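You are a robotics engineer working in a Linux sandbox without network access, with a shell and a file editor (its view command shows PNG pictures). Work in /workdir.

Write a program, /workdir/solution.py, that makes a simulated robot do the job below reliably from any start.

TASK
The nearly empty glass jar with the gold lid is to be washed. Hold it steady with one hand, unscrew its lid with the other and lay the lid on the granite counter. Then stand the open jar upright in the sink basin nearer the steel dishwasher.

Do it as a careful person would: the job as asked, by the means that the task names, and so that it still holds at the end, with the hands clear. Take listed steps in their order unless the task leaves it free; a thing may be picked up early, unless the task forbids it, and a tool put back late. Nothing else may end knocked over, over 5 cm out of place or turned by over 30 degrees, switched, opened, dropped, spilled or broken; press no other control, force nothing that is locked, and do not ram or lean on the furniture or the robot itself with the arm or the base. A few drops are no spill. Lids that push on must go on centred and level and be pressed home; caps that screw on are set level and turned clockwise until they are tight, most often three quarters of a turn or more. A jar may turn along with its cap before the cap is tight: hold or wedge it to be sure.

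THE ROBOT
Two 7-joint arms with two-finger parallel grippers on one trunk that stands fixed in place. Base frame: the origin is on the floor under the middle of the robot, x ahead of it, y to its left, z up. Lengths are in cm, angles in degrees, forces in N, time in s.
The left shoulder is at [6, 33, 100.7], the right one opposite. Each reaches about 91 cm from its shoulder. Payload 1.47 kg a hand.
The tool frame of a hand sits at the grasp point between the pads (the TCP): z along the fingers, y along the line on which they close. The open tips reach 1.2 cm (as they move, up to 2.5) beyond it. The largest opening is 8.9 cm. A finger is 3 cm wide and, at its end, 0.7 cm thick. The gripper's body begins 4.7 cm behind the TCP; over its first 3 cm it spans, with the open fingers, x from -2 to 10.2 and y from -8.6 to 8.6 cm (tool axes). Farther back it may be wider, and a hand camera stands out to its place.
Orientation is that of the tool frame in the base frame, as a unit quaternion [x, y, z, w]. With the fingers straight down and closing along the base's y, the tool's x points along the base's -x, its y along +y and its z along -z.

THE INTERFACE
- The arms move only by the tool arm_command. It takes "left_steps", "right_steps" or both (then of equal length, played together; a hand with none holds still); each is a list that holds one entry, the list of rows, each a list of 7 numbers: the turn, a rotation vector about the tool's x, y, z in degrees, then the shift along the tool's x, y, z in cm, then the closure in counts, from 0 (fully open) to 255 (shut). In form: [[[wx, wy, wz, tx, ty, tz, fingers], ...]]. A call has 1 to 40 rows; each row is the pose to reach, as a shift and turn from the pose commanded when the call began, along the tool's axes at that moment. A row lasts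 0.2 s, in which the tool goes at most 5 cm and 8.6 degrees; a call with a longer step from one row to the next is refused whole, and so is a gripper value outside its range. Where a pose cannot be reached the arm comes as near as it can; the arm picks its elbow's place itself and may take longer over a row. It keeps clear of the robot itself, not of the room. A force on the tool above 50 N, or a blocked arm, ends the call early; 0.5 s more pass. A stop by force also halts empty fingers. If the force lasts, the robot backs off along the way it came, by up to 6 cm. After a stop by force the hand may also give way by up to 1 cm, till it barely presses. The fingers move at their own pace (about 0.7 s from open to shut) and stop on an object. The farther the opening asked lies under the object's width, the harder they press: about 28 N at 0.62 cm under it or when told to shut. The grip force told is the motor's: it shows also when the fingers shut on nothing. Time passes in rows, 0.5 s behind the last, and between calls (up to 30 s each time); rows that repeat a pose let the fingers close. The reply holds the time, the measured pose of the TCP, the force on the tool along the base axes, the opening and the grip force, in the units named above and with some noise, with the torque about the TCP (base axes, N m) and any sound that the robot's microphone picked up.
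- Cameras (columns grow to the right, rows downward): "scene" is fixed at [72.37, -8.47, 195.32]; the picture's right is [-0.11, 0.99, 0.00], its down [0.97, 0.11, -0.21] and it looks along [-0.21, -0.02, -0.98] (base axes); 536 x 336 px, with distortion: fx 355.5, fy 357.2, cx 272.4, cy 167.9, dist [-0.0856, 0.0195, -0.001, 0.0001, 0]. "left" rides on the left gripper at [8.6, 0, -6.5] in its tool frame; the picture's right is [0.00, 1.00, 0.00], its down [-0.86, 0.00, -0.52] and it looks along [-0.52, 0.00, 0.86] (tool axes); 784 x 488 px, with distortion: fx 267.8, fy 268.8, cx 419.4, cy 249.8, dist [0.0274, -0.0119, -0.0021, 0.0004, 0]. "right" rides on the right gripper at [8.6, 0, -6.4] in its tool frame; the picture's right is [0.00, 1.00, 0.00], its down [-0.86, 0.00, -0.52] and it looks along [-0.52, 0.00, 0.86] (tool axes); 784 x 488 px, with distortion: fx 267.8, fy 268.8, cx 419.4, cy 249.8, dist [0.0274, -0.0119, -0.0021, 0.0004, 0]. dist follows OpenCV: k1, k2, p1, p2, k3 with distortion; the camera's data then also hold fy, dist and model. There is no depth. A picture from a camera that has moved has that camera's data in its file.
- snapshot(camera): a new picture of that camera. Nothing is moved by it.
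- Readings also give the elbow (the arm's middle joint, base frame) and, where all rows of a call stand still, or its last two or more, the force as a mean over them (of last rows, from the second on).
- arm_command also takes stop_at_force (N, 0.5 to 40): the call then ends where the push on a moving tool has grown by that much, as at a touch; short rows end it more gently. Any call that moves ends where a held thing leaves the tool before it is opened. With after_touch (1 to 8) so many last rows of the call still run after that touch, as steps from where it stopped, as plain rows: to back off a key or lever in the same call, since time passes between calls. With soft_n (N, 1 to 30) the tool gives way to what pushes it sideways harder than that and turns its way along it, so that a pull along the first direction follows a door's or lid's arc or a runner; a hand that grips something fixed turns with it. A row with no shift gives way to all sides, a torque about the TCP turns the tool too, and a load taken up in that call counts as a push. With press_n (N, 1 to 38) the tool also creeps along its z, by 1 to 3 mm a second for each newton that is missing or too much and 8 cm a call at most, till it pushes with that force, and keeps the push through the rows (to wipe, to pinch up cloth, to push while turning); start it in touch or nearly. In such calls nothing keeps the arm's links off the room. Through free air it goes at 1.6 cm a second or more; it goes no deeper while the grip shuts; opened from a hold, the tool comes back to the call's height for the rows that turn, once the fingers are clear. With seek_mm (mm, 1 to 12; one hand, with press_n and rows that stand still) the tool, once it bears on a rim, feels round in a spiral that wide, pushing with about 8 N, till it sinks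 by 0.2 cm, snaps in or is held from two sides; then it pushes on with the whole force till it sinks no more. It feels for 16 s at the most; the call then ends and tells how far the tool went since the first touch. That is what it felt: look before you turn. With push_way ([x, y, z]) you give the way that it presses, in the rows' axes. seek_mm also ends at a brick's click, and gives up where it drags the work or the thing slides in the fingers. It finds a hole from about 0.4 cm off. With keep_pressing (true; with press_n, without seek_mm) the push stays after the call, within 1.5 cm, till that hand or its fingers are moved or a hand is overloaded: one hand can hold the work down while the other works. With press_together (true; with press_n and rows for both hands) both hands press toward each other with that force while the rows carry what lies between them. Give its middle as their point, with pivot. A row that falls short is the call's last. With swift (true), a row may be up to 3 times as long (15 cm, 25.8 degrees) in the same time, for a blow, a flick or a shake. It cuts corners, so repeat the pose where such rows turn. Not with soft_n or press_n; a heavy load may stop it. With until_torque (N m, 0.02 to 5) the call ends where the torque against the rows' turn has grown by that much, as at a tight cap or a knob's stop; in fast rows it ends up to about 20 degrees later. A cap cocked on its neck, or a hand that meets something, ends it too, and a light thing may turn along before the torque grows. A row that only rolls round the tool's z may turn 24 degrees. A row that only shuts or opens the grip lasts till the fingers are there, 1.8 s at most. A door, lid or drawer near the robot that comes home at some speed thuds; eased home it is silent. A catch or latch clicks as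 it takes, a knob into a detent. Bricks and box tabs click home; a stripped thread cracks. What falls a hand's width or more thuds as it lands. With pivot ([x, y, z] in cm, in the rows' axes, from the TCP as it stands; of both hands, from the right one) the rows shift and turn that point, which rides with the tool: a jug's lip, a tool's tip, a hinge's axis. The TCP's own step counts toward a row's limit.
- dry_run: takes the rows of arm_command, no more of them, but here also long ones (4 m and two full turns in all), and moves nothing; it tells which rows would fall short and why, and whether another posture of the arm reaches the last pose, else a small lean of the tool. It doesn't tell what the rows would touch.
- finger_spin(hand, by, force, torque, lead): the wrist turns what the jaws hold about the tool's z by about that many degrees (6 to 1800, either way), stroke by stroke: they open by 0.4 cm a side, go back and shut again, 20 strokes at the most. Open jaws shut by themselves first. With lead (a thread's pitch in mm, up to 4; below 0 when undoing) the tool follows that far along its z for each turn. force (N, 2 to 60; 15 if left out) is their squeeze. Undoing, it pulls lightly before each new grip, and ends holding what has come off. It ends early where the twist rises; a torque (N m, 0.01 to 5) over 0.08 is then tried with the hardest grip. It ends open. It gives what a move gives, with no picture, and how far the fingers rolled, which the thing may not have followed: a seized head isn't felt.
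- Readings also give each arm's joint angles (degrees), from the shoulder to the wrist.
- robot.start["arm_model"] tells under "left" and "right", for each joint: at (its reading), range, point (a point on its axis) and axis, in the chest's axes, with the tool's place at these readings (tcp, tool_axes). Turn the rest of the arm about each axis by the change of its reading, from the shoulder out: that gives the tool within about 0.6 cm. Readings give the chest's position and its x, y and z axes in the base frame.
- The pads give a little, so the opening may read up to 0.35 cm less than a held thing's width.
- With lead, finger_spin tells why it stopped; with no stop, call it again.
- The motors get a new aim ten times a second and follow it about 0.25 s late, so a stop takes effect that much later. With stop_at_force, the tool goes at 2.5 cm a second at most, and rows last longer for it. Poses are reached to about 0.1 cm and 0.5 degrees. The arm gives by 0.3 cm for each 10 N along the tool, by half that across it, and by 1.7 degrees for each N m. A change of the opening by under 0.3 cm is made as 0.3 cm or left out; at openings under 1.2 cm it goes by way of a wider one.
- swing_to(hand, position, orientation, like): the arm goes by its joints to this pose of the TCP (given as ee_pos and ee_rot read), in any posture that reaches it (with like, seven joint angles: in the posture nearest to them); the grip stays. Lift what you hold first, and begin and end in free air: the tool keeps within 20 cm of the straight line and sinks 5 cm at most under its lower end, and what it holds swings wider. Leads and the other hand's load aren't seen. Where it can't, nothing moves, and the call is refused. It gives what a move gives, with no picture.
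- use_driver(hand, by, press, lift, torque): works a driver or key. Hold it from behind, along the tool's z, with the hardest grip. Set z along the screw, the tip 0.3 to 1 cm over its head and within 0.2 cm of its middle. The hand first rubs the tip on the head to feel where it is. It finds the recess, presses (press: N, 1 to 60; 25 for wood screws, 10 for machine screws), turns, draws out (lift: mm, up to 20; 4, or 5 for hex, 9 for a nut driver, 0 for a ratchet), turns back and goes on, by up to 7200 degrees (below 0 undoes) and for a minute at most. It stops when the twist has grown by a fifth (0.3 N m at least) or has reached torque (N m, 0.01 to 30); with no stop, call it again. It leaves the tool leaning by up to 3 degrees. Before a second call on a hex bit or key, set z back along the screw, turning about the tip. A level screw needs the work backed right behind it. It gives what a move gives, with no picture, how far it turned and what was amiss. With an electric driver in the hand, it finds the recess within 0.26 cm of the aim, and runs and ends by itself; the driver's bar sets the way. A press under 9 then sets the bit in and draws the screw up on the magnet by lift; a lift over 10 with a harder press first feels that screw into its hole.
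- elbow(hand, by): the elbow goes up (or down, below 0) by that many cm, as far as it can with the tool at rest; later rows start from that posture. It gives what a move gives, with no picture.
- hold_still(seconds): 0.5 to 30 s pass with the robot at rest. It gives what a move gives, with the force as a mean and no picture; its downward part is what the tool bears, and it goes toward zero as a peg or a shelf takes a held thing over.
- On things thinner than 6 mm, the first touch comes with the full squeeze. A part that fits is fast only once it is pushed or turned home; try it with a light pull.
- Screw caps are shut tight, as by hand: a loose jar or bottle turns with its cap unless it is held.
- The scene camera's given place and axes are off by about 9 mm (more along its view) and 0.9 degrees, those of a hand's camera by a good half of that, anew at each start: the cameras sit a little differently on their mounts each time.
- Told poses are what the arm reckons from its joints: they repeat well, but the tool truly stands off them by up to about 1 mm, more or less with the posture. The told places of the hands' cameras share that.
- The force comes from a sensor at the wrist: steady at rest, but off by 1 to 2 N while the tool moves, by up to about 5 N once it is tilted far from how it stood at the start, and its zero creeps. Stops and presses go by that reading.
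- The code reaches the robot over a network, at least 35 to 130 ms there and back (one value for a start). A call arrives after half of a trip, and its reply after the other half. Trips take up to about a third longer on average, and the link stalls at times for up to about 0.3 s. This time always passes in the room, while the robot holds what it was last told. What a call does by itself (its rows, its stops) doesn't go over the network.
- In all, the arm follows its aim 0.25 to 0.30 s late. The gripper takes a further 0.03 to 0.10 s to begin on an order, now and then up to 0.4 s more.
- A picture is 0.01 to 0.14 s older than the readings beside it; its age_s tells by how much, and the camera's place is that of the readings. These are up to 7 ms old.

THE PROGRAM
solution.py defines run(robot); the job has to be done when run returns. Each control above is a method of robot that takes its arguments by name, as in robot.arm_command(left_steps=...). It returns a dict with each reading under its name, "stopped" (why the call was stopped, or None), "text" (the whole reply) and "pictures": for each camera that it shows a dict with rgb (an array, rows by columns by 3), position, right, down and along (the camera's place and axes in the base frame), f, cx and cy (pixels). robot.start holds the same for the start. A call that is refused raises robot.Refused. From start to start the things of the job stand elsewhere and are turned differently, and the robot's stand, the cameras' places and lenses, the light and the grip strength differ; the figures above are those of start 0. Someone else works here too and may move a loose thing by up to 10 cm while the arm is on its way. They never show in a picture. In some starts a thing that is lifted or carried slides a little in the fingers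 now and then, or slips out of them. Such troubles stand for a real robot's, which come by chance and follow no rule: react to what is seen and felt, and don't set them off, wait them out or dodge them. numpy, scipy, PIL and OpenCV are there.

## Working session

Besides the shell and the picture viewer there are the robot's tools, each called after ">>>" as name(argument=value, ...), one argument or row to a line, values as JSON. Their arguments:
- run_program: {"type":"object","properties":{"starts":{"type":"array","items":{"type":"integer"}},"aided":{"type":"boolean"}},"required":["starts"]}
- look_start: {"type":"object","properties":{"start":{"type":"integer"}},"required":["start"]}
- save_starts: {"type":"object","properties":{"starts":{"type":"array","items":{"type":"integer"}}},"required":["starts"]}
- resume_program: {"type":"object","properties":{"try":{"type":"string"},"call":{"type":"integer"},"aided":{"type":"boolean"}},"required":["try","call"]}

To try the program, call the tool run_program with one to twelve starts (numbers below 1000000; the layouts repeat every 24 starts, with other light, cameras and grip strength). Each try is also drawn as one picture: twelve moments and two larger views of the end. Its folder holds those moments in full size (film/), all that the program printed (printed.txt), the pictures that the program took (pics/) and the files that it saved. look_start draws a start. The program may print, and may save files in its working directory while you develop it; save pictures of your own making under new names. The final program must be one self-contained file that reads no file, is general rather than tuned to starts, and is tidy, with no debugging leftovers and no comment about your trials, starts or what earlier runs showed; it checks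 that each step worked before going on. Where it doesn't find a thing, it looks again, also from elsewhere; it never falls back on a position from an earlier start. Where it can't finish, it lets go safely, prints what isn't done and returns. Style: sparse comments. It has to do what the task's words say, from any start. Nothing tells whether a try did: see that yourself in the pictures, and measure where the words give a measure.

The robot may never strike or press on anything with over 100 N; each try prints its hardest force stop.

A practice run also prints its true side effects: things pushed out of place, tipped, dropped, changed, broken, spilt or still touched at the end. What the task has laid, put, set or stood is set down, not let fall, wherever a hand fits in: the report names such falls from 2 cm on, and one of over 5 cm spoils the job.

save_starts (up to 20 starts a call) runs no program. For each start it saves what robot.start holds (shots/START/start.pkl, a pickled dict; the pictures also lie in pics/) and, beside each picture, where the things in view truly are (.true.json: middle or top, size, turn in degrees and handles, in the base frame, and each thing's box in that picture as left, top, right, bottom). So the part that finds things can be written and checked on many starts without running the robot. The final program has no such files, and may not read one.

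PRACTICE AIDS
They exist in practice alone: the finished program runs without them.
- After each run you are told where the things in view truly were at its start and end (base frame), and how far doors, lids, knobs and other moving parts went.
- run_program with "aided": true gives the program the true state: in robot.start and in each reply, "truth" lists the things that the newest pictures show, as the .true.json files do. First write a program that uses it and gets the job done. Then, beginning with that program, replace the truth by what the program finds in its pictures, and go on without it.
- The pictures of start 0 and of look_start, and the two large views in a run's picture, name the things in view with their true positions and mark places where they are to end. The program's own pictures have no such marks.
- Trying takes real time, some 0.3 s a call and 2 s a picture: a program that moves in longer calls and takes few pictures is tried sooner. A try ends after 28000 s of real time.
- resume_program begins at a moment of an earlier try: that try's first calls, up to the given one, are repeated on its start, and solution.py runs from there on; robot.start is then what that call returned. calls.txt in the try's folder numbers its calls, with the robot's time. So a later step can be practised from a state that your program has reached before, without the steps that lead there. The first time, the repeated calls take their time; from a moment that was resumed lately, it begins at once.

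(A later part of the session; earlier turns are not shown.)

View /workdir/runs/033_start1055/film.png

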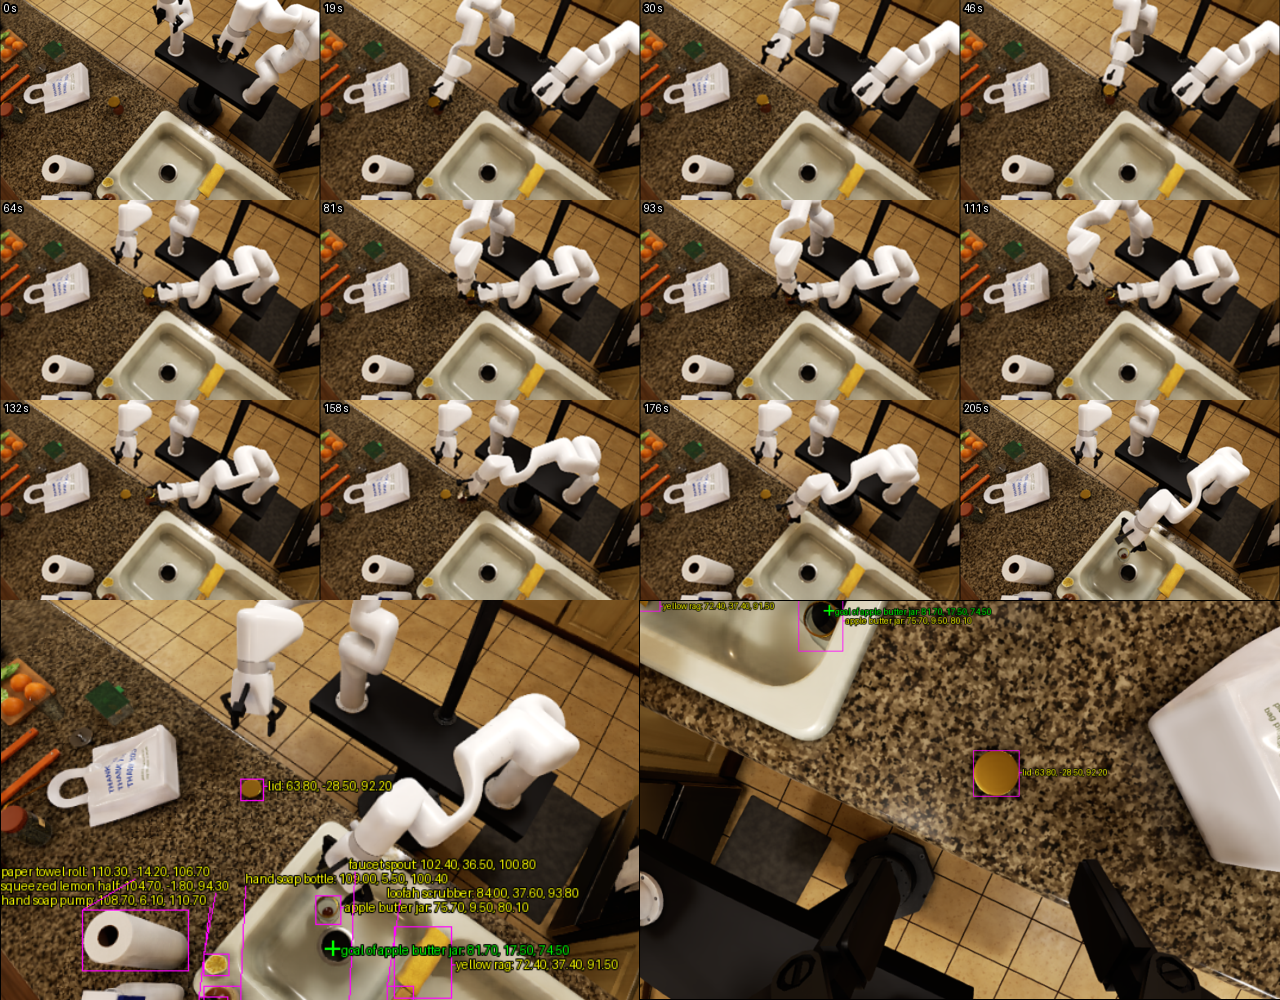

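```bash
cd /workdir && cmp solution.py runs/033_start1059/solution.py && cmp solution.py runs/032_start1036/solution.py && echo tested-version; grep -n "#\|print(" solution.py | cut -c1-130; sed -n '/def take_lid_off/,/def seat/p' solution.py; awk 'length>120' solution.py | wc -l
```

```text
tested-version
28:# Places to look at the counter from: position, heading, pitch.
57:# ---------------------------------------------------------------- seeing
343:# ---------------------------------------------------------------- moving
484:# ---------------------------------------------------------------- the job
554:        # The drain would swallow the jar's foot, and things hang over the divider.
805:                print(f"The {arm.side} hand is not clear: {trouble}.")
821:            print(f"Letting go: {trouble}.")
824:        print("Not done: unscrewing the lid and laying it on the counter.")
826:        print("Not done: standing the open jar in the basin nearer the dishwasher.")
828:        print("Done: the lid lies on the counter and the open jar stands in the basin.")
    def take_lid_off(self):
        laid = False
        for _ in range(8):
            if not self.left.loaded:
                self.hold_jar()
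            self.watch()
            view = self.right.look()
            lid = find_lid([view], around(self.work, 9), self.counter + JAR_HEIGHT)
            if lid is not None:
                self.jar = at_height(lid, self.counter)
                laid = self.unscrew() and self.lay_lid(view)
                continue
            if not self.lid_lies(view):
                raise Trouble("the lid is neither on the jar nor to be seen on the counter")
            if laid or distance(self.lid, self.work) < 11 or self.lid[1] > self.work[1] - 5:
                self.lid_laid = True
                return
            laid = self.pick_up(self.lid) and self.lay_lid(view)
        raise Trouble("the lid did not come off and stay on the counter")

    @property
    def seat(self):
0
```

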